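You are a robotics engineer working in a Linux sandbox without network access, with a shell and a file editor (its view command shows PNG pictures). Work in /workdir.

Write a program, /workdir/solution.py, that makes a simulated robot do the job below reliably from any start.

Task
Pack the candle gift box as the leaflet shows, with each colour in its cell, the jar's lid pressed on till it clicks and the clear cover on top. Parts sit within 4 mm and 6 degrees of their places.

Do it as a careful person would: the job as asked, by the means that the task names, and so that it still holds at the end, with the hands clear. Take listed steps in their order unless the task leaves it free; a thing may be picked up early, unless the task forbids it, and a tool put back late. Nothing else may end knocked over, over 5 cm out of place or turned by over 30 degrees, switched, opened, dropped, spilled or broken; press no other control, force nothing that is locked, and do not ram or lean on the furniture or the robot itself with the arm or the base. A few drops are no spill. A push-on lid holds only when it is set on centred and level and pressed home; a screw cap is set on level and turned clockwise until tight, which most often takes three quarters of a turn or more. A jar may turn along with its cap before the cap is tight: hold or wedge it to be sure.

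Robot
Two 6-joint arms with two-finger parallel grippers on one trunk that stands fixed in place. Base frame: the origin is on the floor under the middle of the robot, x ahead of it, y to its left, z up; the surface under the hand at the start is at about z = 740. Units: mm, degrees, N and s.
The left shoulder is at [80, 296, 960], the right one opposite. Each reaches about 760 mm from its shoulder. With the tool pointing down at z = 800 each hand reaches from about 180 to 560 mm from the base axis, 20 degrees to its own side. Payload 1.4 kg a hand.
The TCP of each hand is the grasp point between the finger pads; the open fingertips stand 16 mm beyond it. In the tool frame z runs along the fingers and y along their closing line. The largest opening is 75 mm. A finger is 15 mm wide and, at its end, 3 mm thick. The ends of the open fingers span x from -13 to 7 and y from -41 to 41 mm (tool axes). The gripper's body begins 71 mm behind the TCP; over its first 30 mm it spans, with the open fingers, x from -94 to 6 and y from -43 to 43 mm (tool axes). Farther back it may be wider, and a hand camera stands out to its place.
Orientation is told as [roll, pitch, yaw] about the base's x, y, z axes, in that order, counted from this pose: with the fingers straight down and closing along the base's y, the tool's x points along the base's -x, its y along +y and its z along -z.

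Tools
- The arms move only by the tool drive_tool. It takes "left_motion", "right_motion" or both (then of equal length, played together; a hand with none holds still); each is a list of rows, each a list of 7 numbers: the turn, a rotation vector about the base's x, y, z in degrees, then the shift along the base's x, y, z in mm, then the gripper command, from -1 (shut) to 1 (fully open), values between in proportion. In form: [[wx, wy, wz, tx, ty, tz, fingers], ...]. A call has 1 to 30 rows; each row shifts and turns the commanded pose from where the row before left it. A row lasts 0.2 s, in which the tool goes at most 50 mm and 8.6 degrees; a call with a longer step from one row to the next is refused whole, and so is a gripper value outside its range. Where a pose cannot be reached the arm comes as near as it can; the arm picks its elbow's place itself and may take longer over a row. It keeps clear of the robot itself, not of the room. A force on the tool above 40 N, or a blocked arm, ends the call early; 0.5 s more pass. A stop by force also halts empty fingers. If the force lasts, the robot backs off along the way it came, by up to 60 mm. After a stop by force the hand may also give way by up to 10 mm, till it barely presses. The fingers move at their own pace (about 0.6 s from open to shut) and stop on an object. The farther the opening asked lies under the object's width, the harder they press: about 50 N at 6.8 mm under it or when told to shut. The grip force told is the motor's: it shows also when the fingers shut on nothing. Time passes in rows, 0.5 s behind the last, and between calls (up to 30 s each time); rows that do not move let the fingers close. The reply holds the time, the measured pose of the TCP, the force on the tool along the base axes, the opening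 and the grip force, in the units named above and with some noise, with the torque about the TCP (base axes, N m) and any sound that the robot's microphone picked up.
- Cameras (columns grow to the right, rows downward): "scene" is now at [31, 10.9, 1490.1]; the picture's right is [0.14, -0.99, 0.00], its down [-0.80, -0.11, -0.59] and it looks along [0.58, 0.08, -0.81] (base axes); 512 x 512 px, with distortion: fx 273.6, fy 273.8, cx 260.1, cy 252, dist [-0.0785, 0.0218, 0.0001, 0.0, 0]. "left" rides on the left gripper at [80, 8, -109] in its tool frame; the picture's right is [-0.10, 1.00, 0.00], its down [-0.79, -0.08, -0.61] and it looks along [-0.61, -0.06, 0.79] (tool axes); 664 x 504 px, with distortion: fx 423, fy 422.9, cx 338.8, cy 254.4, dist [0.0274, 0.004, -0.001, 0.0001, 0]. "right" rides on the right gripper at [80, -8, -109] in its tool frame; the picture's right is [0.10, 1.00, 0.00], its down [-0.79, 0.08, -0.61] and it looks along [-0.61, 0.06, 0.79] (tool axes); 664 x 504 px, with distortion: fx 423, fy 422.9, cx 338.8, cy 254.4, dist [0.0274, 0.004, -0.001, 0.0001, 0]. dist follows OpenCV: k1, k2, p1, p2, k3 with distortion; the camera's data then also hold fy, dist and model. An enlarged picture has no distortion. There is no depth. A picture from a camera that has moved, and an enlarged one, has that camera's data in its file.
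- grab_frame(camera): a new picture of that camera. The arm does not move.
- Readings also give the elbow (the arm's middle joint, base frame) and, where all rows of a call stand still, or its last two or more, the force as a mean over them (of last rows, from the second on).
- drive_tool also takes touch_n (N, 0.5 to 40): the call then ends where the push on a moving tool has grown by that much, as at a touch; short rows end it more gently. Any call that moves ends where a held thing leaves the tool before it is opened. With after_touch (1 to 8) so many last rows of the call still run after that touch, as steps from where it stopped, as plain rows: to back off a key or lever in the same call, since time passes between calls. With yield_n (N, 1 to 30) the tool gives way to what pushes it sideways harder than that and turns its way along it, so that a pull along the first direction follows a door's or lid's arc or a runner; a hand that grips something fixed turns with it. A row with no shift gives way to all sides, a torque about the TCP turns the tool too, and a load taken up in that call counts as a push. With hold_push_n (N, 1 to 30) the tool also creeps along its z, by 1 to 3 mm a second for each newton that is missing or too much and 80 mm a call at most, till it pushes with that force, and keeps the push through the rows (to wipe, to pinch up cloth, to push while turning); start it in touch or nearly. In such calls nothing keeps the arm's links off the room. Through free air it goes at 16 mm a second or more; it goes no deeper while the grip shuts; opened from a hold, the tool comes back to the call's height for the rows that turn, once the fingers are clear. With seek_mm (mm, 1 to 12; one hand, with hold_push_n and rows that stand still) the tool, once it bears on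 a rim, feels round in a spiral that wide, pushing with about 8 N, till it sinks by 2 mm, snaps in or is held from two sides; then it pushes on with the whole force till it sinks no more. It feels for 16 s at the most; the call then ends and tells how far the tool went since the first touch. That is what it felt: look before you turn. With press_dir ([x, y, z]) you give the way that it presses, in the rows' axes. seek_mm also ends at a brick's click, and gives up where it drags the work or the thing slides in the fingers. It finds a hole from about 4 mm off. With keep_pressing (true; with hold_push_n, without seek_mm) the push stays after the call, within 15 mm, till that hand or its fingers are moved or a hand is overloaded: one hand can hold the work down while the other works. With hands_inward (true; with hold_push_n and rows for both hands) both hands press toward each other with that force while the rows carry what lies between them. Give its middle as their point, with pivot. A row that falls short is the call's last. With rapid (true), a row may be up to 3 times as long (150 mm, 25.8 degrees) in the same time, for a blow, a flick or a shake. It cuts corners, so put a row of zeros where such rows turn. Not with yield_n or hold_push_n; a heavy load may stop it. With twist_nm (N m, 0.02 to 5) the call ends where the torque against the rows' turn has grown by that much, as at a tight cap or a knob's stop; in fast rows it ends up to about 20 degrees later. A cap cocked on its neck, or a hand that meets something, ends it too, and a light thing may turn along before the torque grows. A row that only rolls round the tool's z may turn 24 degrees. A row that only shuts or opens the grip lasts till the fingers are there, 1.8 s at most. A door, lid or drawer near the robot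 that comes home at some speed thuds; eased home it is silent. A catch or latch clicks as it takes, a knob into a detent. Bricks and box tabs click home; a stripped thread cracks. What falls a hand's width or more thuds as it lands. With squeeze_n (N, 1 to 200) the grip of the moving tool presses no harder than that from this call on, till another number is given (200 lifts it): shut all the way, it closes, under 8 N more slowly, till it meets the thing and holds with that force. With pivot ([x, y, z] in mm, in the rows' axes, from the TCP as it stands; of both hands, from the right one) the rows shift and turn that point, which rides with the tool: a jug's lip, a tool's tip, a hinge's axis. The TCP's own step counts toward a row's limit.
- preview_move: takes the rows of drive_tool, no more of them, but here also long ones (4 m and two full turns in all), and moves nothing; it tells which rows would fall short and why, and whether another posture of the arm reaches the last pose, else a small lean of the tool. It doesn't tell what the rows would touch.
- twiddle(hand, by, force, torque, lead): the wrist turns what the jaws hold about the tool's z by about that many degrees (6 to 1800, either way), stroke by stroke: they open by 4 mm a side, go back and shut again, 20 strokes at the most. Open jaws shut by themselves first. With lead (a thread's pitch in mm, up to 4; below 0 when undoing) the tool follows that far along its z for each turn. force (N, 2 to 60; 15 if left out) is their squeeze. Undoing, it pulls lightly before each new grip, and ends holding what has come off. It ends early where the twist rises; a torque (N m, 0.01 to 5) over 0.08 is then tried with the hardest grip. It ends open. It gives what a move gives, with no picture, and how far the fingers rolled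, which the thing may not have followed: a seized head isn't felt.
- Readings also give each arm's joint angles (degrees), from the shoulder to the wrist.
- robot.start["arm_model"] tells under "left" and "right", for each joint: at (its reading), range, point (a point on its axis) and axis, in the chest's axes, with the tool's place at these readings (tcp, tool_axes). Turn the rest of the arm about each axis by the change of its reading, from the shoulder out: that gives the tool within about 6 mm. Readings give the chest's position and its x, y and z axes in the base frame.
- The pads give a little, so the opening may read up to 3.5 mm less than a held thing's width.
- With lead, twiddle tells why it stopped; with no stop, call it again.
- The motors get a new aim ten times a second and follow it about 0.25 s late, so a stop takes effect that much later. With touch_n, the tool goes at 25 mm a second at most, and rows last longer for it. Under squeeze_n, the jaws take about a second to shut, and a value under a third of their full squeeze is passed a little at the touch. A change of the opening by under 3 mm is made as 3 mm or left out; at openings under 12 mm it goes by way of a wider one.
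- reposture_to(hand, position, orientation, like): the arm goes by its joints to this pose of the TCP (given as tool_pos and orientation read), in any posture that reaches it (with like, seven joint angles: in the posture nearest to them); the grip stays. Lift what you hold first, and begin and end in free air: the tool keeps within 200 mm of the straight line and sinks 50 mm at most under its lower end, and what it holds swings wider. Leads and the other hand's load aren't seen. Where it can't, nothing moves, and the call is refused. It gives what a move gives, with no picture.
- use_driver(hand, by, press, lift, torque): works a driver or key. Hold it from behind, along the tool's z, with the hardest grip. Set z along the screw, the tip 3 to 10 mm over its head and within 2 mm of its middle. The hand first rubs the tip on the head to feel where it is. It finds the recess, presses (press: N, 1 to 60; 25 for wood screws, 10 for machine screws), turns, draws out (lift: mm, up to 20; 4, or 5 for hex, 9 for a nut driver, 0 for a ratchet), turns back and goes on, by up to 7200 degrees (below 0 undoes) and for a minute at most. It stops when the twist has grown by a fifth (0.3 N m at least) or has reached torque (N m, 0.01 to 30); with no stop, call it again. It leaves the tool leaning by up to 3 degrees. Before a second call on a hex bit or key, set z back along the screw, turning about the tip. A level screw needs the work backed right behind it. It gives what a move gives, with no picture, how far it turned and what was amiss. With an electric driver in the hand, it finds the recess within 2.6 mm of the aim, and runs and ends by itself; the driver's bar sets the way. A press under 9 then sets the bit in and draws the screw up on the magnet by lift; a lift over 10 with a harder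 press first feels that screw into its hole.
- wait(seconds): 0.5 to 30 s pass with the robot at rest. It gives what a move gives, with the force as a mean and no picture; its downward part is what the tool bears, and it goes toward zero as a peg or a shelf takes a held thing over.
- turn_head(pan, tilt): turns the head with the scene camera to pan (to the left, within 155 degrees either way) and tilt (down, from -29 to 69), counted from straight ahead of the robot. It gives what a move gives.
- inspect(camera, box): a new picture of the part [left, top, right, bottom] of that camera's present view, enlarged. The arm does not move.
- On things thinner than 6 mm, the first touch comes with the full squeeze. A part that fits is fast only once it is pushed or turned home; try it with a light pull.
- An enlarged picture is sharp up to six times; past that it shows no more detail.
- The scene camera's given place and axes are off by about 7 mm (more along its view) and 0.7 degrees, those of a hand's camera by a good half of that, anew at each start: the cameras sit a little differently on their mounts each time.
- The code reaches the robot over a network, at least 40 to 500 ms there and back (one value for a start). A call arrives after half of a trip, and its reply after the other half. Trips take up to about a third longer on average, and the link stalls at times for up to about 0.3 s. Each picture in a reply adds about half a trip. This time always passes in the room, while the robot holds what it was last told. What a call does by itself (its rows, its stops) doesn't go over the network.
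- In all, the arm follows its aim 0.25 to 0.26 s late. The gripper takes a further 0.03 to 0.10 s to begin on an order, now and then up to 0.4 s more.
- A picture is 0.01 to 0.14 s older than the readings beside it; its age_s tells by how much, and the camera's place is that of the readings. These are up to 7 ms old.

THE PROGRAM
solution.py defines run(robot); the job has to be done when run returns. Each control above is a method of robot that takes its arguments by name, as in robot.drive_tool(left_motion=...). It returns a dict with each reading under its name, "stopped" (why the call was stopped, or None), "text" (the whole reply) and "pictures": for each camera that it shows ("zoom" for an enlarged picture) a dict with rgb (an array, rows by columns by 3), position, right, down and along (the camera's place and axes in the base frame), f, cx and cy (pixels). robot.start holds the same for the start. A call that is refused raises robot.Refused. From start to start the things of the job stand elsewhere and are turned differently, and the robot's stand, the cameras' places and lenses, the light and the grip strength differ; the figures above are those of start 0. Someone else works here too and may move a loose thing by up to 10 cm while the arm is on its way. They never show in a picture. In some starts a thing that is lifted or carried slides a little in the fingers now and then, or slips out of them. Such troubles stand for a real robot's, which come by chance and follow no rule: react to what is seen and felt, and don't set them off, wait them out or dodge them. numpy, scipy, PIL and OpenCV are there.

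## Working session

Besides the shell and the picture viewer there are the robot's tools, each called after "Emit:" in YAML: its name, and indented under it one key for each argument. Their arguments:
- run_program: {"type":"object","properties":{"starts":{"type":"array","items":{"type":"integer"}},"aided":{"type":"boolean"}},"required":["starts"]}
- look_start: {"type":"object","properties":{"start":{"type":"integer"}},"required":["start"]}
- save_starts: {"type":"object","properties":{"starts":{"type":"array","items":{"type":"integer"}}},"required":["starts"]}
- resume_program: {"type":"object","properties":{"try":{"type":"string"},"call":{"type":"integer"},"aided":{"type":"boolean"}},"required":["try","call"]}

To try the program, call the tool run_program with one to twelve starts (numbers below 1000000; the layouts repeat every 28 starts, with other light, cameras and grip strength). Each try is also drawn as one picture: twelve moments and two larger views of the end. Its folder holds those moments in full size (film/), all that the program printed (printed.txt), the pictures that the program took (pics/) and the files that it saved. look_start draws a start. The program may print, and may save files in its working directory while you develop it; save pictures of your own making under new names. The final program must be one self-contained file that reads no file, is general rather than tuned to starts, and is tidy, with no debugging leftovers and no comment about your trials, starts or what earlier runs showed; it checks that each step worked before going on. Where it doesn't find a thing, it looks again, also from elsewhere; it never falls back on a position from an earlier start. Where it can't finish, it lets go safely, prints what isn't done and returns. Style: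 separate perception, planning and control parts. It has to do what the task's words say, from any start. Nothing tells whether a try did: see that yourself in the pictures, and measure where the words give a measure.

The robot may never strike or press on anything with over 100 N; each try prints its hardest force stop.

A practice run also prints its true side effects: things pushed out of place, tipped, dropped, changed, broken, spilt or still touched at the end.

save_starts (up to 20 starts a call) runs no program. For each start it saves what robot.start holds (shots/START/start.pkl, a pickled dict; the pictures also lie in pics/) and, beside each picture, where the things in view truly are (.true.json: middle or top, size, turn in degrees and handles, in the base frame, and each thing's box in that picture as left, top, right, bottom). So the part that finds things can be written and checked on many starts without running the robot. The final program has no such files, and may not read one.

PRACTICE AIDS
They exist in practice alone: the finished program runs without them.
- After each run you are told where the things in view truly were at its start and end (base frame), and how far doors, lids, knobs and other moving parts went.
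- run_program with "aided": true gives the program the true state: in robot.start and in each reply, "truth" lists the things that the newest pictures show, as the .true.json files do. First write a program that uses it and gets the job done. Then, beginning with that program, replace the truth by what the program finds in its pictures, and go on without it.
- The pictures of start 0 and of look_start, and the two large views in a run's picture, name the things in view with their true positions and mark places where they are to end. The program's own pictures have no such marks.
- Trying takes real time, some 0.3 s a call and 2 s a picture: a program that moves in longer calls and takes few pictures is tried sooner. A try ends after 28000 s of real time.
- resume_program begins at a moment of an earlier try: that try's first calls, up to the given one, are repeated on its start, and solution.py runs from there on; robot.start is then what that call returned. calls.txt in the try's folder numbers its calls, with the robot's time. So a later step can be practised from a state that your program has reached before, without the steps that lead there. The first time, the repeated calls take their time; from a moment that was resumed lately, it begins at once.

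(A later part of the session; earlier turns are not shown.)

```bash
cd /workdir; cat src/scene.py
```

```text
from track import *

# ---------------------------------------------------------------- perception: finding the things on the table

# The ranges of hue, saturation and value of each colour, once the board's mat is made neutral.
TINTS = {"orange": (12, 42, 0.50, 1, 0.3, 9), "green": (80, 145, 0.27, 1, 0.13, 9),
         "blue": (190, 228, 0.25, 1, 0.13, 9), "pink": (318, 358, 0.27, 0.5, 0.25, 9),
         "purple": (240, 305, 0.11, 1, 0.13, 9), "wood": (12, 36, 0.26, 0.6, 0.15, 0.72),
         "crimson": (325, 365, 0.48, 1, 0.13, 9)}
MAT_COLOUR = np.array([0.60, 0.62, 0.65])
# The share of its edges that has to show for a part to count as found.
ENOUGH = {"short": 0.42, "long": 0.42, "jar": 0.55, "lid": 0.55, "closed jar": 0.40, "tulip": 0.46, "cover": 0.25}
# How many parts there are of each kind and colour, and the tint by which each round one is spotted.
STOCK = {("short", None): 2, ("long", None): 2, ("jar", None): 1, ("lid", None): 1, ("closed jar", None): 0,
         ("cover", None): 1, **{("tulip", colour): 2 for colour in WAX}}
SPOTTED_BY = {("jar", None): "purple", **{("tulip", colour): colour for colour in WAX},
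              ("lid", None): "wood", ("closed jar", None): "wood"}
CELLS = [(i, j) for i in (1, 0, -1) for j in (1, 0, -1) if i or j]
# The leaflet's view from above, on the sheet, and the weights that bring out each of its inks.
SCHEME_MIDDLE, SCHEME_HALF, SCHEME_PITCH = np.array([[64.6, -151.2, 0], [48.5, 45.7, 0], [29.4, 27.5, 0]])
INKS = {"orange": (0.8, 0.4, -1.2), "green": (-0.7, 1.2, -0.5), "blue": (-1, 0, 1), "pink": (0.5, -1, 0.5)}
LYING_TILT, LYING_HEIGHT = 84.0, 19.6
RIBBON = np.array([[x, 0, 72 + 12 * (abs(x) < 36)] for x in range(-90, 91, 6)], float)


class NotFound(Exception):
    """Something that the job needs is not in the pictures."""

    def __str__(self):
        return "%s cannot be found" % self.args


def flat(place, x):
    """The pose turned about z and shifted along the table."""
    return nudged(place, [0, 0, x[0], x[1], x[2], 0])


def grid_of(xs, ys, z):
    return np.stack(np.meshgrid(xs, ys, [z], indexing="ij"), -1)[:, :, 0]


def peaks(image, least, apart):
    """The pixels of an image's local maxima, the highest first."""
    rows, columns = np.nonzero((image > least) & (image >= cv2.dilate(image, np.ones((2 * int(apart) + 1,) * 2))))
    found = []
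    for pixel in np.stack([columns, rows], 1)[np.argsort(-image[rows, columns])]:
        if all(norm(pixel - other) > apart for other in found):
            found.append(pixel)
    return found


def fit_part(part, view, starts, spread, model=None, reaches=(7, 4, 2.5, 2)):
    """Fits the part from each of these poses; gives (merit, pose, fit), the best first."""
    results = []
    for start in starts:
        edges = model(start) if model else part.edges
        sight = Sight(view, edges, lambda x: inv(view.camera) @ part.nudged(start, x))
        fit = fit_edges([sight], np.zeros(6), spread, reaches)
        fit.share *= min(1.0, sight.seen / 0.5)
        results.append((fit.share - 0.002 * fit.surprise, part.nudged(start, fit.x), fit))
    return sorted(results, key=lambda result: -result[0])


def own_spread(place, spread):
    """The covariance of a pose whose turns and shifts spread that much about its own axes."""
    axes = np.kron(np.eye(2), place[:3, :3])
    return axes @ np.diag(np.square(spread)) @ axes.T


def spins(place, angles=(0, 20, 40)):
    return [place @ pose(axis_rot(2, angle)) for angle in angles]


class Scene:
    """What lies where, as the head camera shows it. The box, as first seen, anchors all poses."""

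    def __init__(self, robot):
        self.robot = robot
        self.error = np.zeros(6)
        self.balance = np.ones(3, np.float32)
        self.wide = self.box = self.board = self.leaflet = self.scheme = None
        self.views, self.parts = [], []
        self.lifted, self.stock = None, dict(STOCK)

    def look(self, centre=None, half=0):
        """The whole view, or that many pixels to each side of a point, enlarged."""
        window = None
        if centre is not None:
            pixel = np.clip(self.wide.pixels_of(centre), half, [self.wide.width - half, self.wide.height - half])
            window = np.r_[pixel - half, pixel + half].round()
        view = take_picture(self.robot, "scene", window)
        view.camera = nudged(view.told, self.error)
        if centre is None:
            self.wide = view
        return view

    def tint(self, colours, name):
        low, high = np.reshape(TINTS[name], (3, 2)).T
        hsv = cv2.cvtColor(colours * self.balance, cv2.COLOR_RGB2HSV)
        hsv[..., 0] = (hsv[..., 0] - low[0]) % 360 + low[0]
        return ((hsv >= low) & (hsv <= high)).all(-1).astype(np.float32)

    # The furniture of the job: box, board and leaflet.

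    def spot_box(self):
        """The middle of the pink square in the whole view."""
        points = grid_of(np.arange(100, 950, 4.0), np.arange(-560, 560, 4.0), BOARD_Z + 20)
        colours = sample(self.wide.soft, self.wide.pixels_of(points))
        pink = np.clip((colours[..., 0] - colours[..., 1]) / (colours[..., 0] + 0.1), 0, 0.14)
        merit = cv2.blur(pink, (49, 47)) - 0.8 * cv2.blur(pink, (69, 67))
        return points[np.unravel_index(merit.argmax(), merit.shape)] * [1, 1, 0] + UP * BOARD_Z

    def box_model(self):
        screens = self.screens()
        return lambda eye: box_edges(eye, screens)

    def anchor(self):
        """Finds the box, and with it how the head camera truly sits."""
        self.error = np.zeros(6)
        self.look()
        guess = pose(None, self.spot_box())
        view = self.look(guess[:3, 3], 52)
        sight = Sight(view, box_edges, lambda x: inv(nudged(view.told, x[:6])) @ flat(guess, x[6:]))
        fits = []
        for yaw in (0, 7, -7, 14, -14):
            start = np.r_[np.zeros(6), yaw, 0, 0]
            for turn in best_shifts(sight, start, 60, 2, (-2, 0, 2)):
                pixel = view.project(exp_rot(turn) @ apply(inv(view.told), guess[:3, 3]))
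                start[7:] = (view.on_level(pixel, BOARD_Z) - guess[:3, 3])[:2]
                fits.append(fit_edges([sight], start, [0.7] * 3 + [7] * 3 + [5, 60, 60], (14, 10, 6, 4, 2.5, 2, 2)))
            best = max(fits, key=lambda f: f.score, default=None)
            if best and best.share > 0.55:
                break
        if best is None or best.share < 0.45:
            raise NotFound("the box")
        self.error, self.box = best.x[:6], flat(guess, best.x[6:])
        self.wide.camera = nudged(self.wide.told, self.error)
        self.find_board()

    def find_board(self):
        """Locates the board under the box, and takes the colour balance from its grey mat."""
        guess = self.box @ pose(None, (-35, 25, 0))
        views = [self.look(apply(guess, (0, y, 0)), 85) for y in (-290, 290)]
        sights = [Sight(v, board_edges, lambda x, v=v: inv(v.camera) @ flat(guess, x)) for v in views]
        fit = fit_edges(sights, np.zeros(3), [5, 60, 60], (10, 6, 3, 2))
        for turn in best_shifts(sights[0], np.zeros(3), 110, 4, (-8, -4, 0, 4, 8)) if fit.share < 0.45 else []:
            seen = apply(guess, (0, -290, 0))
            pixel = views[0].project(exp_rot(turn) @ apply(inv(views[0].camera), seen))
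            start = np.r_[0, (views[0].on_level(pixel, BOARD_Z) - seen)[:2]]
            fit = max(fit, fit_edges(sights, start, [5, 60, 60], (30, 20, 10, 6, 3, 2)), key=lambda f: f.score)
        if fit.share < 0.3:
            raise NotFound("the board")
        self.board = flat(guess, fit.x)
        points = apply(self.board, grid_of(np.linspace(-135, 135, 15), np.linspace(-420, 420, 40), 0))
        colours = sample(self.wide.soft, self.wide.pixels_of(points)).reshape(-1, 3)
        mat = colours[saturation(colours) < np.median(saturation(colours)) + 0.11]
        self.balance = (MAT_COLOUR / np.median(mat, 0)).astype(np.float32)

    def spot_leaflet(self, guess):
        """The best match of the leaflet's frames near a guessed pose: its merit, its pose and the picture."""
        view = self.look(apply(guess, (140, 0, 0)), 85)
        dark = cv2.morphologyEx(view.soft.mean(2), cv2.MORPH_BLACKHAT, np.ones((7, 7)))
        dark = cv2.GaussianBlur(np.minimum(dark, 0.12), (0, 0), 1.5)
        lines = leaflet_edges(None).rows[::3, :3]
        shifts = grid_of(np.arange(-72, 73, 3.0), np.arange(-75, 76, 3.0), 0).reshape(-1, 1, 3)
        found = []
        for yaw in np.arange(-22, 22.1, 1.0):
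            merit = sample(dark, view.pixels_of(apply(flat(guess, (yaw, 0, 0)), lines) + shifts)).mean(1)
            found.append((merit.max(), yaw, *shifts[merit.argmax(), 0, :2]))
        return max(found)[0], flat(guess, max(found)[1:]), view

    def find_leaflet(self):
        """Locates the leaflet behind the board."""
        slope = axis_rot(1, -LEAFLET_SLOPE)
        guesses = [self.board @ pose(slope, (215, y, TABLE_Z + 2 - BOARD_Z)) for y in (-135, -25, 85)]
        _, start, view = max(map(self.spot_leaflet, guesses), key=lambda match: match[0])
        sight = Sight(view, leaflet_edges, lambda x: inv(view.camera) @ nudged(start, x))
        fit = fit_edges([sight], np.zeros(6), [0.5, 1, 2, 5, 5, 1], (5, 3, 2))
        if fit.share < 0.4:
            raise NotFound("the leaflet")
        self.leaflet = nudged(start, fit.x)

    def read_leaflet(self):
        """Reads the colour of each cell from the leaflet's view from above."""
        view = self.look(apply(self.leaflet, SCHEME_MIDDLE), 43)

        def colours_at(points):
            return sample(view.soft, view.pixels_of(apply(self.leaflet, points))) * self.balance

        side = np.linspace(-1, 1, 21)
        border = np.array([[*point, 0] for s in side for point in ((s, 1), (s, -1), (1, s), (-1, s))])
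        middles = grid_of(np.arange(-14, 14.1), np.arange(-14, 14.1), 0).reshape(-1, 1, 3) + SCHEME_MIDDLE
        outside, inside = (colours_at(middles + border * (SCHEME_HALF + by))[..., 1].mean(1) for by in (1.5, -1.5))
        middle = middles[(outside - inside).argmax(), 0]
        ring = np.vstack([axis_rot(2, np.arange(0, 360, 10))[:, :, 0] * radius for radius in (6.5, 7.5, 8.5)])
        colours = colours_at(np.array([middle + SCHEME_PITCH * (*cell, 0) + ring for cell in CELLS]))
        colours = colours / colours.mean(2, keepdims=True)
        likeness = np.percentile(colours @ np.array(list(INKS.values())).T, 75, axis=1)
        scheme = {CELLS[i]: colour for colour, column in zip(INKS, likeness.T) for i in np.argsort(-column)[:2]}
        if (outside - inside).max() < 0.2 or len(scheme) < len(CELLS):
            raise NotFound("the leaflet's colours")
        self.scheme = scheme

    def follow_box(self, view, search=True):
        """Measures the box again, since it is loose, and takes its contents along; tells whether it was found."""
        sight = Sight(view, self.box_model(), lambda x: inv(view.camera) @ flat(self.box, x))
        fit = fit_edges([sight], np.zeros(3), [3, 20, 20], (8, 4, 2.5, 2))
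        for yaw in (0, 12, -12, 24, -24) if search else ():
            for turn in best_shifts(sight, np.r_[yaw, 0, 0], 70, 3, (-4, 0, 4)) if fit.share < 0.45 else []:
                pixel = view.project(exp_rot(turn) @ apply(inv(view.camera), self.box[:3, 3]))
                start = np.r_[yaw, (view.on_level(pixel, BOARD_Z) - self.box[:3, 3])[:2]]
                fit = max(fit, fit_edges([sight], start, [20, 60, 60], (20, 12, 8, 4, 2.5, 2)), key=lambda f: f.score)
        log("   box", view.name, "score %.0f share %.2f" % (fit.score, fit.share), fit.x)
        if fit.share < 0.33 or fit.score < 30:
            return False
        self.move_box(flat(self.box, fit.x))
        return True

    def move_box(self, place):
        for part in self.parts:
            if self.in_box(part.middle):
                part.pose = place @ inv(self.box) @ part.pose
        self.box = place

    # The loose parts.

    def in_box(self, point, margin=0.0):
        return bool((np.abs(apply(inv(self.box), point)[:2]) < BOX_OUT + margin).all())

    def board_depth(self, point):
        """How far a point lies inside the board's edge, and the way out over the nearest edge."""
        local = apply(inv(self.board), point)[:2]
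        room = BOARD_HALF - np.abs(local)
        axis = int(room.argmin())
        return room[axis], self.board[:3, axis] * np.sign(local[axis])

    def ground(self, point):
        if self.in_box(point):
            return BOARD_Z + BOX_FLOOR
        return BOARD_Z if self.board_depth(point)[0] > 0 else TABLE_Z

    def on_table(self, point):
        x, y, _ = apply(inv(self.board), point)
        return -215 < x < 560 and -640 < y < 620

    def before_leaflet(self, view, pixel):
        """Whether this pixel shows the leaflet."""
        camera = inv(self.leaflet) @ view.camera
        eye, ray = camera[:3, 3], camera[:3, :3] @ view.rays(pixel)
        x, y, _ = eye - ray * eye[2] / ray[2]
        return 0 < x < LEAFLET_HEIGHT and abs(y) < LEAFLET_HALF

    def screens(self, skip=None):
        """Blocks in the box's frame for the parts in and round it."""
        return [part.screen(self.box) for part in self.parts
                if part is not skip and part.kind != "cover" and self.in_box(part.middle, 60)]

    def visible(self, part):
        """The part's edges at a pose, without those that the box and its neighbours hide."""
        def model(place):
            blocks = box_blocks()[1:] + self.screens(part) if self.in_box(place[:3, 3], 40) else []
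            into = inv(self.box) @ place
            if part.kind in ROUND and part.kind != "jar":
                blocks = [block for block in blocks if not (np.abs(into[:3, 3] - np.mean(block, 0))[:2] < 12).all()]
            in_cell = part.kind == "tulip" and self.in_box(place[:3, 3]) and tilt_of(place) < 45

            def edges(eye):
                whole = flower_edges(eye, part.colour) if in_cell and norm(eye) > 450 else part.edges(eye)
                return whole.without_hidden(eye, blocks, into)
            return edges
        return model

    def best_view(self, point):
        """The sharpest picture that shows the point well inside its frame."""
        def merit(view):
            pixel = view.pixels_of(point)
            room = min(pixel.min(), view.width - pixel.max()) / view.focal[0] * norm(point - view.camera[:3, 3])
            return min(room, 60) + 1e-3 * view.focal[0]
        return max(self.views, key=merit)

    def misfit(self, part, view, place):
        """What speaks against the part being at this pose: no ribbon in the picture, or no ground under it."""
        if part.kind == "cover":
            ribbon = apply(place, RIBBON[np.abs(RIBBON[:, 0]) > 40])
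            return 0.3 * (1 - self.tint(sample(view.soft, view.pixels_of(ribbon))[None], "crimson").mean())
        if part.kind in CARDS or self.in_box(place[:3, 3]):
            return 0.0
        points = apply(place, part.corners())
        depth = (BOARD_HALF - np.abs(apply(inv(self.board), points)[:, :2])).min(1)
        over_board, over_table = np.maximum(points[:, 2] - BOARD_Z, -depth).min(), points[:, 2].min() - TABLE_Z
        hanging = min(over_table, max(over_board, -self.board_depth(place[:3, 3])[0]))
        return 0.04 * max(0.0, -over_board - 2.5, -over_table - 2.5, hanging - 2.5)

    def measure(self, part, trials, margin=0.03):
        """Tries (poses, spread) in turn till one fits well; a later one has to fit better by the margin."""
        best = None
        for starts, spread in trials:
            starts = starts() if callable(starts) else starts
            if not starts:
                continue
            view = self.best_view(apply(starts[0], UP * part.size[2] / 2))
            results = fit_part(part, view, starts, spread, self.visible(part))
            results = [(merit - self.misfit(part, view, place), place) for merit, place, _ in results]
            result = max(results, key=lambda result: result[0])
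            if best is None or result[0] > best[0] + margin:
                best = result
            if best[0] > ENOUGH[part.kind] + {"tulip": 0.2, "cover": 0.45}.get(part.kind, 0.35):
                break
        if best is None or best[0] < ENOUGH[part.kind]:
            return False
        part.share = best[0]  # DEV
        part.pose = best[1]
        return True

    def round_trials(self, part, view, pixel):
        """The ways in which a round part that shows at this pixel may stand, lean or lie."""
        height = {"tulip": 31.0, "jar": 41.0, "lid": 14.0, "closed jar": 56.0}[part.kind]
        ground = self.ground(view.on_level(pixel, BOARD_Z + height))
        mark = view.on_level(pixel, ground + height)
        turns = (0, 20, 40) if part.kind == "tulip" else (0,)
        trials = [(spins(pose(None, mark - UP * height), turns), [0.4, 0.4, 20, 8, 8, 0.7])]
        depth, out = self.board_depth(mark)
        if -45 < depth < 20:
            other = BOARD_Z + TABLE_Z - ground
            trials.append((spins(pose(None, view.on_level(pixel, other + height) - UP * height), turns), trials[0][1]))
            mark = view.on_level(pixel, TABLE_Z + 4 + height)
            leaning = [pose(exp_rot(np.cross(UP, out) * tilt), mark) @ pose(None, -UP * height)
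                       for tilt in (7, 15, 23, 30)]
            trials.append((leaning if part.kind != "tulip" else spins(leaning[1]), [4, 4, 20, 8, 8, 2]))
        if part.kind == "lid" and self.in_box(mark):
            trials.append(([pose(None, view.on_level(pixel, ground + 58) - UP * height)], [8, 8, 1, 6, 6, 4]))
        if part.kind == "tulip":
            lying = view.on_level(pixel, ground + LYING_HEIGHT)
            spread = [5, 5, 8, 5, 5, 2.5 if abs(depth) < 40 else 0.5]
            trials.append((lambda: self.lying_starts(part, view, lying), spread))
        return trials

    def lying_starts(self, part, view, mark):
        """The likeliest poses of a tulip that lies on its side, judged by the outline of its wax."""
        def wax(eye):
            return wax_edges(eye, part.colour)

        starts = [pose(axis_rot(2, heading) @ axis_rot(1, LYING_TILT), mark) @ pose(None, -UP * 24)
                  for heading in range(0, 360, 30)]
        ranked = fit_part(part, view, starts, [2, 2, 20, 8, 8, 2], lambda _: wax, (7, 4, 2.5))
        return [s for _, place, _ in ranked[:3] for s in spins(place, (0, 15, 30, 45))]

    def missing(self, kind, colour=None):
        known = [(part.kind, part.colour) for part in self.parts + [self.lifted] if part]
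        return self.stock[kind, colour] - known.count((kind, colour))

    def lift(self, part):
        self.parts.remove(part)
        self.lifted = part

    def set_down(self, part, place):
        part.pose = place
        part.times_boxed += self.in_box(part.middle)
        self.parts.append(part)

    def close_jar(self):
        """From now on the jar and the lifted lid are one part; gives that part."""
        jar = self.first("jar")
        self.parts.remove(jar)
        self.stock.update({("jar", None): 0, ("lid", None): 0, ("closed jar", None): 1})
        self.lifted = Part("closed jar", jar.pose)
        return self.lifted

    def first(self, kind):
        return next((part for part in self.parts if part.kind == kind), None)

    @property
    def covered(self):
        return any(p.kind == "cover" and self.in_box(p.middle) for p in self.parts)

    def hidden(self, part):
        """Whether the part is out of sight: under the cover or the lid or, as a seated divider, between tulips."""
        if part.kind in CARDS and self.in_box(part.middle) and part.pose[2, 3] < BOARD_Z + BOX_FLOOR + 2.6:
            return self.covered or any(p.kind == "tulip" and self.in_box(p.middle) for p in self.parts)
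        lidded = any(p.kind == "lid" and norm((p.pose - part.pose)[:2, 3]) < 12 for p in self.parts)
        return (lidded and part.kind == "jar") or (self.covered and part.kind != "cover")

    def explained(self, view, pixel):
        """Whether a known round part covers this pixel."""
        cores = [apply(part.pose, part.corners() * [0.8, 0.8, 0.75]) for part in self.parts if part.kind in ROUND]
        outlines = [cv2.convexHull(view.pixels_of(core).astype(np.float32)) for core in cores]
        return any(cv2.pointPolygonTest(outline, (float(pixel[0]), float(pixel[1])), False) > 0 for outline in outlines)

    def search_round(self):
        """Looks for missing candles and the lid at patches of their colours."""
        for (kind, colour), tint in SPOTTED_BY.items():
            spots = []
            for view in self.views if self.missing(kind, colour) > 0 else []:
                scale = view.scale_at(BOARD_Z)
                patches = cv2.GaussianBlur(self.tint(view.soft, tint), (0, 0), 9 * scale)
                patches -= 0.9 * cv2.GaussianBlur(patches, (0, 0), 30 * scale)
                spots += [(patches[pixel[1], pixel[0]], view, pixel) for pixel in peaks(patches, 0.2, 18 * scale)]
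            tried = 0
            for _, view, pixel in sorted(spots, key=lambda spot: -spot[0]):
                mark = view.on_level(pixel, BOARD_Z + 25)
                if not self.on_table(mark) or self.before_leaflet(view, pixel) or self.explained(view, pixel):
                    continue
                part, tried = Part(kind, None, colour), tried + 1
                if self.measure(part, self.round_trials(part, view, pixel)) and self.stands_alone(part):
                    self.parts.append(part)
                if self.missing(kind, colour) < 1 or tried > 10:
                    break

    def stands_alone(self, part):
        others = [other for other in self.parts if other.kind in ROUND and other is not part]
        return all(norm(part.middle - other.middle) > 24 for other in others)

    def search_cards(self):
        """Looks for missing dividers in the rack and at their places in the box."""
        for kind in CARDS:
            racked = [self.board @ pose(None, at) for at in RACK[kind]]
            for place in racked + [self.box @ at for at in card_places(kind)]:
                taken = any(p.kind in CARDS and norm((p.pose - place)[:2, 3]) < 12 for p in self.parts)
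                card = Part(kind, place)
                if self.missing(kind) > 0 and not taken and self.confirm(card):
                    self.parts.append(card)

    def search_cover(self):
        """Finds the cover by its ribbon, whose bow is the widest crimson patch."""
        for view in self.views:
            if self.missing("cover") < 1:
                return
            scale = view.scale_at(BOARD_Z)
            crimson = self.tint(view.soft, "crimson")
            near = cv2.GaussianBlur(crimson, (0, 0), 2.5 * scale)
            trim = cover_edges(UP * 500).rows
            points = np.vstack([RIBBON, trim[trim[:, 9] == TRIM][::4, :3]])
            for pixel in peaks(cv2.GaussianBlur(crimson, (0, 0), 14 * scale), 0.2, 50 * scale)[:3]:
                mark = view.on_level(pixel, BOARD_Z + 80)
                if not self.on_table(mark) or self.before_leaflet(view, pixel):
                    continue
                shifts = grid_of(np.arange(-30, 31, 3.0), np.arange(-30, 31, 3.0), -80).reshape(-1, 1, 3) + mark
                found = []
                for yaw in range(0, 180, 3):
                    merit = sample(near, view.pixels_of(points @ axis_rot(2, yaw).T + shifts)).mean(1)
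                    found.append((merit.max(), yaw, shifts[merit.argmax(), 0]))
                starts = [pose(axis_rot(2, yaw), at) for _, yaw, at in sorted(found, key=lambda f: -f[0])[:3]]
                cover, trials = Part("cover", None), [(starts, [2.5, 2.5, 4, 6, 6, 3])]
                if self.missing("cover") and self.measure(cover, trials) and self.confirm(cover):
                    self.parts.append(cover)

    def confirm(self, part):
        """Measures a known part again where it is thought to be."""
        if part.kind in CARDS and not self.in_box(part.middle):
            return self.measure(part, [([part.pose], [0.5, 0.5, 0.5, 1.2, 1.2, 1.5])])
        if part.kind in CARDS:
            homes = [self.box @ at for at in card_places(part.kind)]
            home = min(homes, key=lambda place: norm((place - part.pose)[:2, 3]))
            raised = [part.pose] + [shifted(home, UP * z) for z in (6, 12, 18, 26, 33)]
            return self.measure(part, [([home], own_spread(home, (0.5, 0.2, 0.3, 0.7, 0.7, 0.3))),
                                       (raised, own_spread(home, (0.5, 4, 1, 0.8, 2, 4)))], 0.12)
        ground, free = self.ground(part.middle), [3, 3, 5, 4, 4, 2]
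        level = pose(axis_rot(2, yaw_of(part.pose)), (*part.pose[:2, 3], ground))
        if part.kind == "cover" and self.in_box(part.middle):
            home = self.box @ pose(axis_rot(2, 90), UP * FLANGE_TOP)
            return self.measure(part, [([home], [0.05, 1, 1, 2, 2, 0.05]), ([part.pose], free)], 0.15)
        if tilt_of(part.pose) > 2.5 or abs(part.pose[2, 3] - ground) > (5 if part.kind == "cover" else 3):
            return self.measure(part, [([part.pose], [1, 1, 3, 3, 3, 0.2]), ([part.pose], free)], 0.06)
        if part.kind == "cover":
            return self.measure(part, [([level], [0.05, 0.05, 4, 5, 5, 0.05]), ([part.pose], free)])
        spread = [0.4, 0.4, 20, 5, 5, 0.5]
        return self.measure(part, [([level], spread), (spins(level, (20, 40) if part.kind == "tulip" else ()), spread),
                                   ([level], [8, 8, 20, 5, 5, 3])], 0.1 if self.in_box(part.middle) else 0.03)

    def survey(self, wider=False):
        """New pictures of the table; brings the box and all parts up to date."""
        view = self.look(apply(self.box, (-45, 0, 20)), 62)
        if not self.follow_box(view):
            self.look()
            self.move_box(pose(self.board[:3, :3], self.spot_box()))
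            view = self.look(apply(self.box, (-45, 0, 20)), 62)
            if not self.follow_box(view):
                raise NotFound("the box")
        spots = [(10, -380), (10, 330)] + [(330, -420), (330, 400), (-120, -420), (-120, 450)] * wider
        self.views = [view] + [self.look(apply(self.board, (x, y, 20)), 88) for x, y in spots]
        for part in sorted(self.parts, key=lambda p: p.kind not in ("cover", "lid")):
            if not self.hidden(part) and not self.confirm(part):
                self.parts.remove(part)
        self.search()

    def search(self):
        """Looks for all missing parts in the present pictures."""
        self.search_cards()
        self.search_cover()
        self.search_round()
```

```bash
cd /workdir; cat src/devlog.py; cat build.py; ls runs | cut -d_ -f1 | uniq -c | tail -22 | tr '\n' ' '; ls runs/033_start*/ | head -30
```

```text
from work import *
import pickle, copy
from PIL import Image
np.set_printoptions(precision=2,suppress=True,linewidth=200)
class DEV:
    n=0; tag=''; arms={}; scene=None; truth=None; alltruth={}; last={}
    def report():
        sc=DEV.scene; tr=DEV.alltruth.get('survey')
        log('SURVEY',len(sc.parts),'box',sc.box[:2,3],'%.2f'%yaw_of(sc.box))
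        for p in sc.parts:
            loc=inv(sc.box)@p.pose; key=id(p)
            if key not in DEV.last or norm(DEV.last[key]-loc[:3,3])>1 or p.share<ENOUGH[p.kind]+.07:
                log('     ',p.name,loc[:3,3],'tilt %.1f yaw %.1f share %.2f'%(tilt_of(loc),yaw_of(loc),p.share))
            DEV.last[key]=loc[:3,3]
    def finish():
        pickle.dump(PLAYS,open('plays.pkl','wb'))
def dev_state():
    return {h:dict(q=a.q.copy(),x=a.tracker.x.copy(),cov=a.tracker.cov.copy(),opening=a.opening,aim=a.aim.copy(),clock=a.reply['clock'],
                   load=a.load and (a.load.part.kind,a.load.part.colour,a.load.held.copy())) for h,a in DEV.arms.items()}
def scene_state():
    s=DEV.scene
    return s and dict(box=s.box,board=s.board,leaflet=s.leaflet,error=s.error,balance=s.balance,scheme=s.scheme,stock=dict(s.stock),parts=[(p.kind,p.colour,p.pose.copy()) for p in s.parts])
def take_picture(robot,camera,box=None):
    r=robot.grab_frame(camera=camera) if box is None else robot.inspect(camera=camera,box=[int(v) for v in box])
    p=dict(list(r['pictures'].values())[0]); v=View(p)
    name='v%03d_%s%s_%s'%(DEV.n,camera[0],'' if box is None else 'z',DEV.tag); DEV.n+=1
    Image.fromarray(p.pop('rgb')).save(name+'.png',compress_level=1)
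    p.update(cam=camera,box=box,truth=r.get('truth'),arms=dev_state(),scene=scene_state())
    pickle.dump(p,open(name+'.pkl','wb')); v.name=name[:4]
    return v
LOG=open('log.txt','w',buffering=1)
def log(*a): print(*a,file=LOG)
PLAYS=[]
_play=Arm.play
def _logged_play(self,aims,**o):
    q0=self.q.copy(); a0=self.aim.copy()
    try: _play(self,aims,**o)
    finally:
        PLAYS.append(dict(hand=self.hand,q0=q0,aim0=a0,aims=np.atleast_2d(aims).copy(),q=self.q.copy(),lead=self.lag.x.copy(),F=self.force.copy(),clock=self.reply['clock'],tag=DEV.tag,w=self.opening,n=DEV.n))
        ex=[l for l in self.reply['text'].split('\n') if l.strip() and not l.startswith(('left','right','chest','clock','head','stops so'))]
        if ex: log('      TEXT',*ex)
Arm.play=_logged_play
"""python3 build.py [final] -> solution.py"""
import sys,re
final='final' in sys.argv
mods='kin vis models track scene close plan steps ctl work'.split()+([] if final else ['devlog'])+['job']
mods+=[a for a in sys.argv[1:] if a!='final']
out=[]
for m in mods:
    t=open(f'src/{m}.py').read()
    t=re.sub(r'^from \w+ import \*\n','',t,flags=re.M)
    if final: t=re.sub(r'^(\s*?log\(.*|.*# DEV)\n','',t,flags=re.M)
    out.append(t.strip('\n')+'\n')
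src='\n\n'.join(out); compile(src,'solution.py','exec')
open('solution.py','w').write(src)
      1 016       2 017       4 018       4 019       6 020      12 021      12 022      12 023       1 024       1 025       1 026      12 027       1 028       1 029      12 030      12 031      12 032      12 033      10 034       6 035       8 036      12 037 runs/033_start103/:
calls.txt
film
film.png
pics
printed.txt
solution.py

runs/033_start71/:
calls.txt
film
film.png
pics
printed.txt
solution.py

runs/033_start72/:
calls.txt
film
film.png
pics
printed.txt
solution.py

runs/033_start73/:
calls.txt
film
film.png
pics
printed.txt
```

```bash
cd /workdir; cat src/models.py; cat src/track.py
```

```text
from vis import *

# ---------------------------------------------------------------- perception: the shapes of the parts
# Every part's frame has its origin under its middle, with z up.

BOARD_Z, TABLE_Z = 749.0, 740.0
FLANGE, BOX_OUT, BOX_IN = np.array([102.0, 96.0]), np.array([96.0, 90.0]), np.array([93.0, 87.0])
FLANGE_TOP, BOX_FLOOR, BOX_TOP = 4.0, 5.0, 39.0
PITCH = np.array([62.0, 58.0])
BOARD_HALF, MAT_HALF = np.array([150.0, 440.0]), np.array([145.7, 435.3])
RACK = {"long": [(35.0, 106.0, 0.0), (35.0, 139.0, 0.0)], "short": [(35.0, 172.0, 0.0), (35.0, 205.0, 0.0)]}
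CARD_HEIGHT, CARD_HALF = 34.0, 1.5
KNOT_TOP, LID_SEAT = 90.0, 42.0
# Half the length, half the width and the height of each kind of part.
SIZES = {"short": (86.0, CARD_HALF, CARD_HEIGHT), "long": (92.0, CARD_HALF, CARD_HEIGHT),
         "jar": (23.0, 23.0, 48.0), "lid": (23.0, 23.0, 16.0), "closed jar": (23.0, 23.0, 58.0),
         "tulip": (22.0, 22.0, 54.0), "cover": (94.0, 100.0, 72.0)}
CARDS, ROUND = ("short", "long"), ("jar", "lid", "closed jar", "tulip")
WAX = {"orange": ORANGE, "green": GREEN, "blue": BLUE, "pink": PINK}
WAX_PROFILE = [(12.0, 8.5), (16.2, 16.0), (18.1, 24.0), (18.3, 37.2)]
LEAFLET_HALF, LEAFLET_HEIGHT, LEAFLET_SLOPE = 210.5, 301.0, 60.0
FINGER_FRONT, FINGER_TIP = 6.5, 15.8
FULL_OPENING = 75.0


def box_blocks():
    blocks = [[[-FLANGE[0], -FLANGE[1], 0], [FLANGE[0], FLANGE[1], FLANGE_TOP]]]
    for axis in (0, 1):
        for sign in (1, -1):
            out, along = np.eye(3)[axis] * sign, np.eye(3)[1 - axis] * BOX_OUT[1 - axis]
            corners = np.array([out * BOX_IN[axis] - along, out * BOX_OUT[axis] + along + UP * BOX_TOP])
            blocks.append([corners.min(0), corners.max(0)])
    return blocks


def box_edges(eye, covers=()):
    """Rim, flange and floor lines of the box; covers are further blocks that hide them."""
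    edges = Edges()
    for axis in (0, 1):
        for sign in (1, -1):
            out, along = np.eye(3)[axis] * sign, np.eye(3)[1 - axis]
            lines = [(BOX_OUT, BOX_TOP, -out, RED), (BOX_IN, BOX_TOP, out, RED)]
            lines.append((FLANGE, 0.0, UP, PINK) if eye @ out > FLANGE[axis] else (FLANGE, FLANGE_TOP, -out, PINK))
            if eye @ out < BOX_IN[axis] - 10:
                lines.append((BOX_IN, FLANGE_TOP + 0.3, -out, RED))
            for half, z, high, kind in lines:
                middle = out * half[axis] + UP * z
                edges.line(middle - along * half[1 - axis], middle + along * half[1 - axis], high, kind,
                           8.0 if half is BOX_IN and z < BOX_TOP else 4.0)
    for x in PITCH[0] / 2 * np.array([1, -1]):
        for sign in (1, -1):
            if eye[1] * sign < BOX_IN[1] - 30:
                for dx, side in ((5.6, -1), (1.8, 1), (-1.8, -1), (-5.6, 1)):
                    foot = np.array([x + dx, sign * (BOX_IN[1] - 6), 0])
                    edges.line(foot + UP * 16, foot + UP * 28, [side, 0, 0], LIGHT, 3.0)
    return edges.without_hidden(eye, box_blocks() + list(covers))


def card_edges(eye, kind):
    """Outline and top face of a divider, with its length along x."""
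    half = SIZES[kind][0]
    slot = PITCH[1] / 2 if kind == "short" else PITCH[0] / 2
    whole, broken = [(-half, half)], [(-half, -slot - 5), (5 - slot, slot - 5), (slot + 5, half)]
    top, bottom = (broken, whole) if kind == "short" else (whole, broken)
    edge_on = CARD_HEIGHT * (abs(eye[1]) - CARD_HALF) < 0.006 * eye @ eye
    edges = Edges()
    for sign in (1, -1):
        y = sign * CARD_HALF
        facing = eye[1] * sign > CARD_HALF
        for a, b in top:
            edges.line([a, y, CARD_HEIGHT], [b, y, CARD_HEIGHT], [0, -sign, 0], LIGHT if facing else CARD, 3.0)
        for a, b in bottom if facing and not edge_on else []:
            edges.line([a, y, 0], [b, y, 0], UP, CARD, 3.0)
        x = sign * half
        if eye[0] * sign > half:
            for side in (1, -1):
                if eye[1] * side <= CARD_HALF:
                    edges.line([x, side * CARD_HALF, 1], [x, side * CARD_HALF, CARD_HEIGHT], [0, -side, 0], CARD, 1.5)
            edges.line([x, -0.6, 0], [x, 0.6, 0], UP, CARD, 0.2)
        else:
            if not edge_on:
                y = math.copysign(CARD_HALF, eye[1])
                edges.line([x, y, 1], [x, y, CARD_HEIGHT], [-sign, 0, 0], CARD, 1.5)
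            edges.line([x, -0.6, CARD_HEIGHT], [x, 0.6, CARD_HEIGHT], [-sign, 0, 0], CARD, 0.2)
    return edges


def card_places(kind):
    """Where the dividers of a kind stand in the box's frame."""
    if kind == "short":
        return [pose(axis_rot(2, 90), (s * PITCH[0] / 2, 0, BOX_FLOOR)) for s in (1, -1)]
    return [pose(None, (0, s * PITCH[1] / 2, BOX_FLOOR)) for s in (-1, 1)]


def wax_edges(eye, colour):
    return Edges().outline(eye, WAX_PROFILE, WAX[colour])


def tulip_edges(eye, colour):
    """The wax, its yellow heart and the glass's rim of six lobes."""
    def rim(angles):
        dip = 1 - np.abs(np.cos(3 * angles)) ** 0.77
        radius = 21.8 - 1.6 * dip
        return np.stack([radius * np.cos(angles), radius * np.sin(angles), 55.3 - 5.1 * dip], 1)

    angles = np.radians(np.arange(2.5, 360, 5))
    angles = angles[np.abs(np.cos(3 * angles)) > 0.15]
    along = rim(angles + 1e-3) - rim(angles)
    edges = Edges().add(rim(angles), along / np.linalg.norm(along, axis=1, keepdims=True), UP, WIRE)
    edges = edges.without_hidden(eye, [[[-17, -17, 16], [17, 17, 38]]])
    wax = wax_edges(eye, colour).rows
    if unit(eye - UP * 42.5)[2] > 0.3:
        edges.ball(eye, UP * 42.5, 3.9, YELLOW)
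    else:
        wax = wax[wax[:, 2] > WAX_PROFILE[0][1]]
        edges.outline(eye, [(12.6, 0.0), (13.0, 4.5)], LIGHT, -1)
        edges.rows = edges.rows[np.abs(edges.rows[:, 2] - 4.5) > 0.1]
    return Edges(np.vstack([wax, edges.rows]))


def flower_edges(eye, colour):
    """What shows well of a tulip in its cell from afar: the top of the wax and its heart."""
    rows = tulip_edges(eye, colour).rows
    return Edges(rows[(rows[:, 2] > 30) & (rows[:, 9] != WIRE)])


def jar_edges(eye):
    edges = Edges().outline(eye, [(22.0, 0.0), (22.9, 1.0), (22.9, 46.8), (22.0, 47.8)], ANY)
    if eye[2] > 55:
        edges.ring(19.3, 47.1, (1, 0), PALE).ring(22.9, 47.4, (-0.7, 0.7), LIGHT, lambda out: out @ eye > 30)
    return edges


def lid_edges(eye, look=COOL):
    edges = Edges().outline(eye, [(22.8, 6.0), (22.8, 14.6), (21.8, 15.8)], look, -1, 1.8)
    return edges.ring(22.8, 14.9, (-0.7, 0.7), ANY, lambda out: out @ eye > 30)


def held_lid_edges(eye):
    """The lid from close by, before a background that may be of any colour."""
    edges = Edges(np.vstack([lid_edges(eye).rows, lid_edges(eye, ANY).rows]))
    return edges.ring(21.8, 15.9, (1, 0), ANY, lambda out: out @ eye > 30)


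def closed_jar_edges(eye):
    jar, lid = jar_edges(eye).rows, lid_edges(eye - UP * LID_SEAT).rows
    lid[:, 2] += LID_SEAT
    return Edges(np.vstack([jar[jar[:, 2] < 46], lid]))


def cover_edges(eye):
    """The dark trim round the foot, and the ribbon, which runs along x."""
    edges = Edges()
    for s in (1, -1):
        edges.line([-93, s * 99, 2.5], [93, s * 99, 2.5], UP, TRIM)
        for u in (1, -1):
            edges.line([s * 93, u * 99, 2.5], [s * 93, u * 9, 2.5], UP, TRIM)
            edges.line([s * 42, u * 5, 71.2], [s * 93, u * 5, 71.2], [0, u, 0], PALE, 3.0)
            if abs(eye[0] - s * 93) > 0.25 * norm(eye):
                edges.line([s * 93.5, u * 5, 6], [s * 93.5, u * 5, 70], [0, u, 0], PALE, 3.0)
        if eye[0] * s < 93:
            edges.line([s * 93.5, -3, 71.2], [s * 93.5, 3, 71.2], [s, 0, 0], PALE, 1.0)
    return edges.without_hidden(eye, [[[-37, -10, 72], [37, 10, KNOT_TOP]]])


def board_edges(eye):
    edges = Edges()
    for axis in (0, 1):
        for sign in (1, -1):
            out, along = np.eye(3)[axis] * sign, np.eye(3)[1 - axis] * (MAT_HALF[1 - axis] - 12)
            edges.line(out * MAT_HALF[axis] - along, out * MAT_HALF[axis] + along, out, ORANGE, 8.0 - 4.0 * axis)
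    return edges


def leaflet_edges(eye):
    """The lines that frame the leaflet's eight pictures; x runs up the sheet."""
    edges = Edges()
    for x in (7.0, 138.7, 270.7):
        edges.line([x, -201.2, 0], [x, 202.6, 0], [1, 0, 0], WIRE, 6.0)
    for y in (202.6, 102.1, 0.4, -100.7, -201.2):
        edges.line([7.0, y, 0], [270.7, y, 0], [0, 1, 0], WIRE, 6.0)
    return edges


class Part:
    """A loose part and its pose, whose origin is the middle of its foot."""

    def __init__(self, kind, place, colour=None):
        self.kind, self.pose, self.colour = kind, place, colour
        self.size = np.array(SIZES[kind])
        self.to_middle = pose(None, UP * self.size[2] / 2)
        self.times_boxed, self.failed_legs = 0, []
        self.share = 0.0  # DEV

    @property
    def name(self):
        return " ".join(filter(None, (self.colour, self.kind, "divider" if self.kind in CARDS else None)))

    @property
    def middle(self):
        return apply(self.pose, UP * self.size[2] / 2)

    def nudged(self, place, six):
        return nudged(place @ self.to_middle, six) @ inv(self.to_middle)

    def edges(self, eye):
        if self.kind in CARDS:
            return card_edges(eye, self.kind)
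        if self.kind == "tulip":
            return tulip_edges(eye, self.colour)
        models = {"jar": jar_edges, "lid": lid_edges, "closed jar": closed_jar_edges, "cover": cover_edges}
        return models[self.kind](eye)

    def corners(self):
        """Points whose convex hull is the part, in its own frame."""
        x, y, height = self.size
        if self.kind not in ROUND:
            return np.array([[a, b, z] for a in (-x, x) for b in (-y, y) for z in (0, height)])
        levels = [(13, 0), (20, 22), (x, height)] if self.kind == "tulip" else [(x, 0), (x, height)]
        return np.vstack([axis_rot(2, np.arange(0, 360, 30))[:, :, 0] * r + UP * z for r, z in levels])

    def height_over(self, place, at):
        """By how much, with the part at the pose `at`, its highest corner is still over the place."""
        return (apply(inv(place) @ at, self.corners()) - self.corners())[:, 2].max()

    def screen(self, frame):
        """A block in the given frame that stands for the part where it hides other things."""
        points = apply(inv(frame) @ self.pose, self.corners() * ([0.8, 0.8, 1] if self.kind in ROUND else 1))
        return [points.min(0), points.max(0)]


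def finger_edges(opening):
    """Outline of the two fingers as the hand's camera sees it, in the tool frame."""
    outer = np.array([[FINGER_FRONT, 3.0, 13.3], [FINGER_FRONT, 8.05, -13.5], [FINGER_FRONT, 19.86, -41.2]])
    inner = np.array([[2.4, 0, FINGER_TIP], [-4.5, 0, FINGER_TIP], [-13.6, 0, 6.0], [-20.6, 0, -3.1]])
    edges = Edges()
    for sign in (1, -1):
        for curve, high in ((outer, [0, sign, 0]), (inner, [-1, 0, 1])):
            curve = (curve + [0, opening / 2, 0]) * [1, sign, 1]
            for a, b in zip(curve, curve[1:]):
                edges.line(a, b, high, LIGHT, 1.0)
    return edges


def finger_solids(opening):
    """Corner points of the convex pieces of both fingers, in the tool frame."""
    tip = [[6.5, 0, 15.8], [-4.5, 0, 15.8], [6.5, 3, 15.8], [-4.5, 3, 15.8]]
    waist = [[6.5, 0, -13.5], [6.5, 8, -13.5], [-32, 0, -13.5]]
    root = [[6.5, 25, -52], [6.5, 25, -70], [6.5, 0, -70], [-60, 0, -43]]
    pieces = [np.array(points, float) + [0, opening / 2, 0] for points in (tip + waist, waist + root)]
    return [piece * [1, sign, 1] for piece in pieces for sign in (1, -1)]


def block_out(view, solids, margin=4):
    """Marks the pixels covered by convex solids (points in the camera's axes) as unusable."""
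    mask = np.zeros((view.height, view.width), np.uint8)
    for points in solids:
        points = points[points[:, 2] > 5]
        if len(points) >= 3:
            pixels = np.clip(view.project(points), -4000, 4000).astype(np.int32)
            cv2.fillConvexPoly(mask, cv2.convexHull(pixels), 1)
    view.blocked = view.blocked | (cv2.dilate(mask, np.ones((2 * margin + 1,) * 2, np.uint8)) > 0)
from models import *

# ---------------------------------------------------------------- perception: where a hand truly is


def camera_mount(hand):
    s = SIDE[hand]
    axes = np.array([[-0.0975 * s, -0.787, -0.6092], [0.9952, -0.077 * s, -0.0597 * s], [0.0, -0.6121, 0.7908]])
    u, _, vt = np.linalg.svd(axes)
    return pose(u @ vt, (80.0, 7.8 * s, -109.2))


class HandTracker:
    """Kalman filter for what separates a hand's true pose from its readings.

    State: joint offsets, a shift of the whole arm, the camera's error on its mount, and the
    joints' momentary slack, which is forgotten as the arm moves on.
    """

    OFFSETS, SHIFT, MOUNT, SLACK = slice(0, 6), slice(6, 9), slice(9, 15), slice(15, 21)
    SLACK_SPREAD = np.array([0.1, 0.15, 0.15, 0.2, 0.15, 0.15])

    def __init__(self, hand):
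        self.hand = hand
        self.nominal = camera_mount(hand)
        self.x = np.zeros(21)
        spread = np.r_[1.1, 1.3, 1.0, 4.0, 3.0, 2.5, 13.0, 13.0, 8.0, 0.4, 0.4, 0.4, 3.5, 2.5, 4.5, self.SLACK_SPREAD]
        # The offsets turn the hand much but shift it little in the middle of its work.
        usual = inverse(hand, pose(tool_rot(0), (400.0, 220.0 * SIDE[hand], 850.0)))[0]
        link = np.eye(21)
        link[self.SHIFT, self.OFFSETS] = -(forward(hand, usual + np.eye(6))[:, :3, 3] - forward(hand, usual)[:3, 3]).T
        self.cov = link @ np.diag(spread ** 2) @ link.T

    def tool(self, q, x=None):
        x = self.x if x is None else x
        t = forward(self.hand, np.asarray(q) + x[self.OFFSETS] + x[self.SLACK])
        t[..., :3, 3] += x[self.SHIFT]
        return t

    def chain(self, q):
        t, points = arm_chain(self.hand, np.asarray(q) + self.x[self.OFFSETS] + self.x[self.SLACK])
        t[..., :3, 3] += self.x[self.SHIFT]
        return t, points + self.x[self.SHIFT]

    def mount(self, x=None):
        return nudged(self.nominal, (self.x if x is None else x)[self.MOUNT])

    def camera(self, q, x=None):
        return self.tool(q, x) @ self.mount(x)

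    def solve(self, tools):
        """The readings at which the hand truly has these poses, and the room left to the limits."""
        tools = np.array(tools, float)
        tools[..., :3, 3] -= self.x[self.SHIFT]
        q, stretch = inverse(self.hand, tools)
        q = q - self.x[self.OFFSETS] - self.x[self.SLACK]
        return q, np.minimum(stretch, joint_room(q))

    def moved(self, degrees):
        keep = math.exp(-degrees / 25.0)
        self.x[self.SLACK] *= keep
        self.cov[self.SLACK] *= keep
        self.cov[:, self.SLACK] *= keep
        self.cov[self.SLACK, self.SLACK] += np.diag(self.SLACK_SPREAD ** 2 * (1 - keep ** 2))

    def linearised(self, locate):
        """The pose locate(state), its slope over the state, and its covariance."""
        now = locate(self.x)
        slope = np.stack([gap(locate(self.x + 0.01 * e), now) / 0.01 for e in np.eye(len(self.x))], 1)
        return now, slope, slope @ self.cov @ slope.T + np.diag([1e-4] * 3 + [1e-3] * 3)

    def absorb(self, slope, spread, fit):
        inverse_spread = np.linalg.inv(spread)
        gain = self.cov @ slope.T @ inverse_spread
        self.x = self.x + gain @ fit.x
        self.cov = self.cov - gain @ (spread - np.linalg.inv(inverse_spread + fit.info)) @ gain.T
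        self.cov = (self.cov + self.cov.T) / 2

    def learn_mount(self, view, opening):
        """Finds the camera's place on the hand from the outline of the open fingers."""
        now, slope, spread = self.linearised(self.mount)
        sight = Sight(view, lambda eye: finger_edges(opening), lambda x: inv(nudged(now, x)), 1.5)
        starts = [np.r_[0, 0, 0, now[:3, :3] @ np.cross(np.radians(w), [0, 0, -150])]
                  for w in best_shifts(sight, np.zeros(6), 30, 3)]
        fits = [fit_edges([sight], x, spread, (16, 10, 6, 3, 2, 2)) for x in starts]
        fit = max(fits, key=lambda f: f.score, default=None)
        if fit is None or fit.share < 0.6:
            return False
        self.absorb(slope, spread, fit)
        return True

    def block_hand(self, view, opening):
        to_camera = inv(self.mount())
        rail = np.array([[x, y, z] for x in (-20, 8) for y in (-75, 75) for z in (-58, -90)], float)
        block_out(view, [apply(to_camera, s) for s in finger_solids(opening) + [rail]])

    def block_arm(self, view, q, opening):
        """Marks what the arm hides in a picture of the head camera."""
        tool, joints = self.chain(q)
        ring = axis_rot(2, np.arange(0, 360, 45))[:, :, 0]
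        ball = np.vstack([ring * radius + UP * z for radius, z in ((0.7, -0.7), (1, 0), (0.7, 0.7))])
        body = np.array([[x, y, z] for x in (-94, 6) for y in (-48, 48) for z in (-56, -125)], float)
        wide = opening / 2 + 30
        rail = np.array([[x, y, z] for x in (-90, 6) for y in (-wide, wide) for z in (-56, -80)], float)
        lens = apply(self.mount(), (0, 0, -10))
        stalk = np.vstack([lens + 8 * ball, (-20, 0, -140) + 8 * ball])
        pieces = finger_solids(opening) + [body, rail, lens + 20 * ball, stalk]
        wrist = np.vstack([apply(tool, (-44, 0, -110)), joints[::-1]])
        links = [np.vstack([a + 52 * ball, b + 52 * ball]) for a, b in zip(wrist, wrist[1:4])]
        block_out(view, [apply(inv(view.camera), s) for s in [apply(tool, piece) for piece in pieces] + links], 3)

    def learn_pose(self, view, q, things):
        """Corrects the state from known things (model, pose) in a picture taken at the readings q."""
        now, slope, spread = self.linearised(lambda x: self.camera(q, x))
        sights = [Sight(view, model, lambda x, t=t: inv(nudged(now, x)) @ t, 1.6) for model, t in things]
        lever = np.hstack([np.cross(np.eye(3), 200 * now[:3, 2]).T * math.pi / 180, np.eye(3)])
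        blur = math.sqrt(np.trace(lever @ spread @ lever.T)) * view.focal[0] / 200
        fit = fit_edges(sights, np.zeros(6), spread, (6, 4, 2.5, 2, 2))
        if blur > 4 or fit.share < 0.5:
            count, turns = (8, (-6, -3, 0, 3, 6)) if blur > 15 else (3, (0,))
            starts = best_shifts(sights[0], np.zeros(6), int(np.clip(2.5 * blur, 20, 130)), count, turns)
            reaches = (20, 12, 8, 5, 3, 2, 2) if blur > 15 else (12, 8, 5, 3, 2, 2)
            fits = [fit_edges(sights, np.r_[-now[:3, :3] @ w, 0, 0, 0], spread, reaches) for w in starts]
            fit = max(fits + [fit], key=lambda f: f.score - f.surprise)
        needed = ((250, 0.38), (35, 0.55)) if blur > 15 else ((150, 0.27), (35, 0.35))
        good = fit.surprise < 60 and any(fit.score > score and fit.share > share for score, share in needed)
        log("   learn", view.name, good, "blur %.1f score %.0f share %.2f surprise %.1f" % (blur, fit.score, fit.share, fit.surprise), fit.x)
        if good:
            self.absorb(slope, spread, fit)
        view.camera = self.camera(q)
        return good
```

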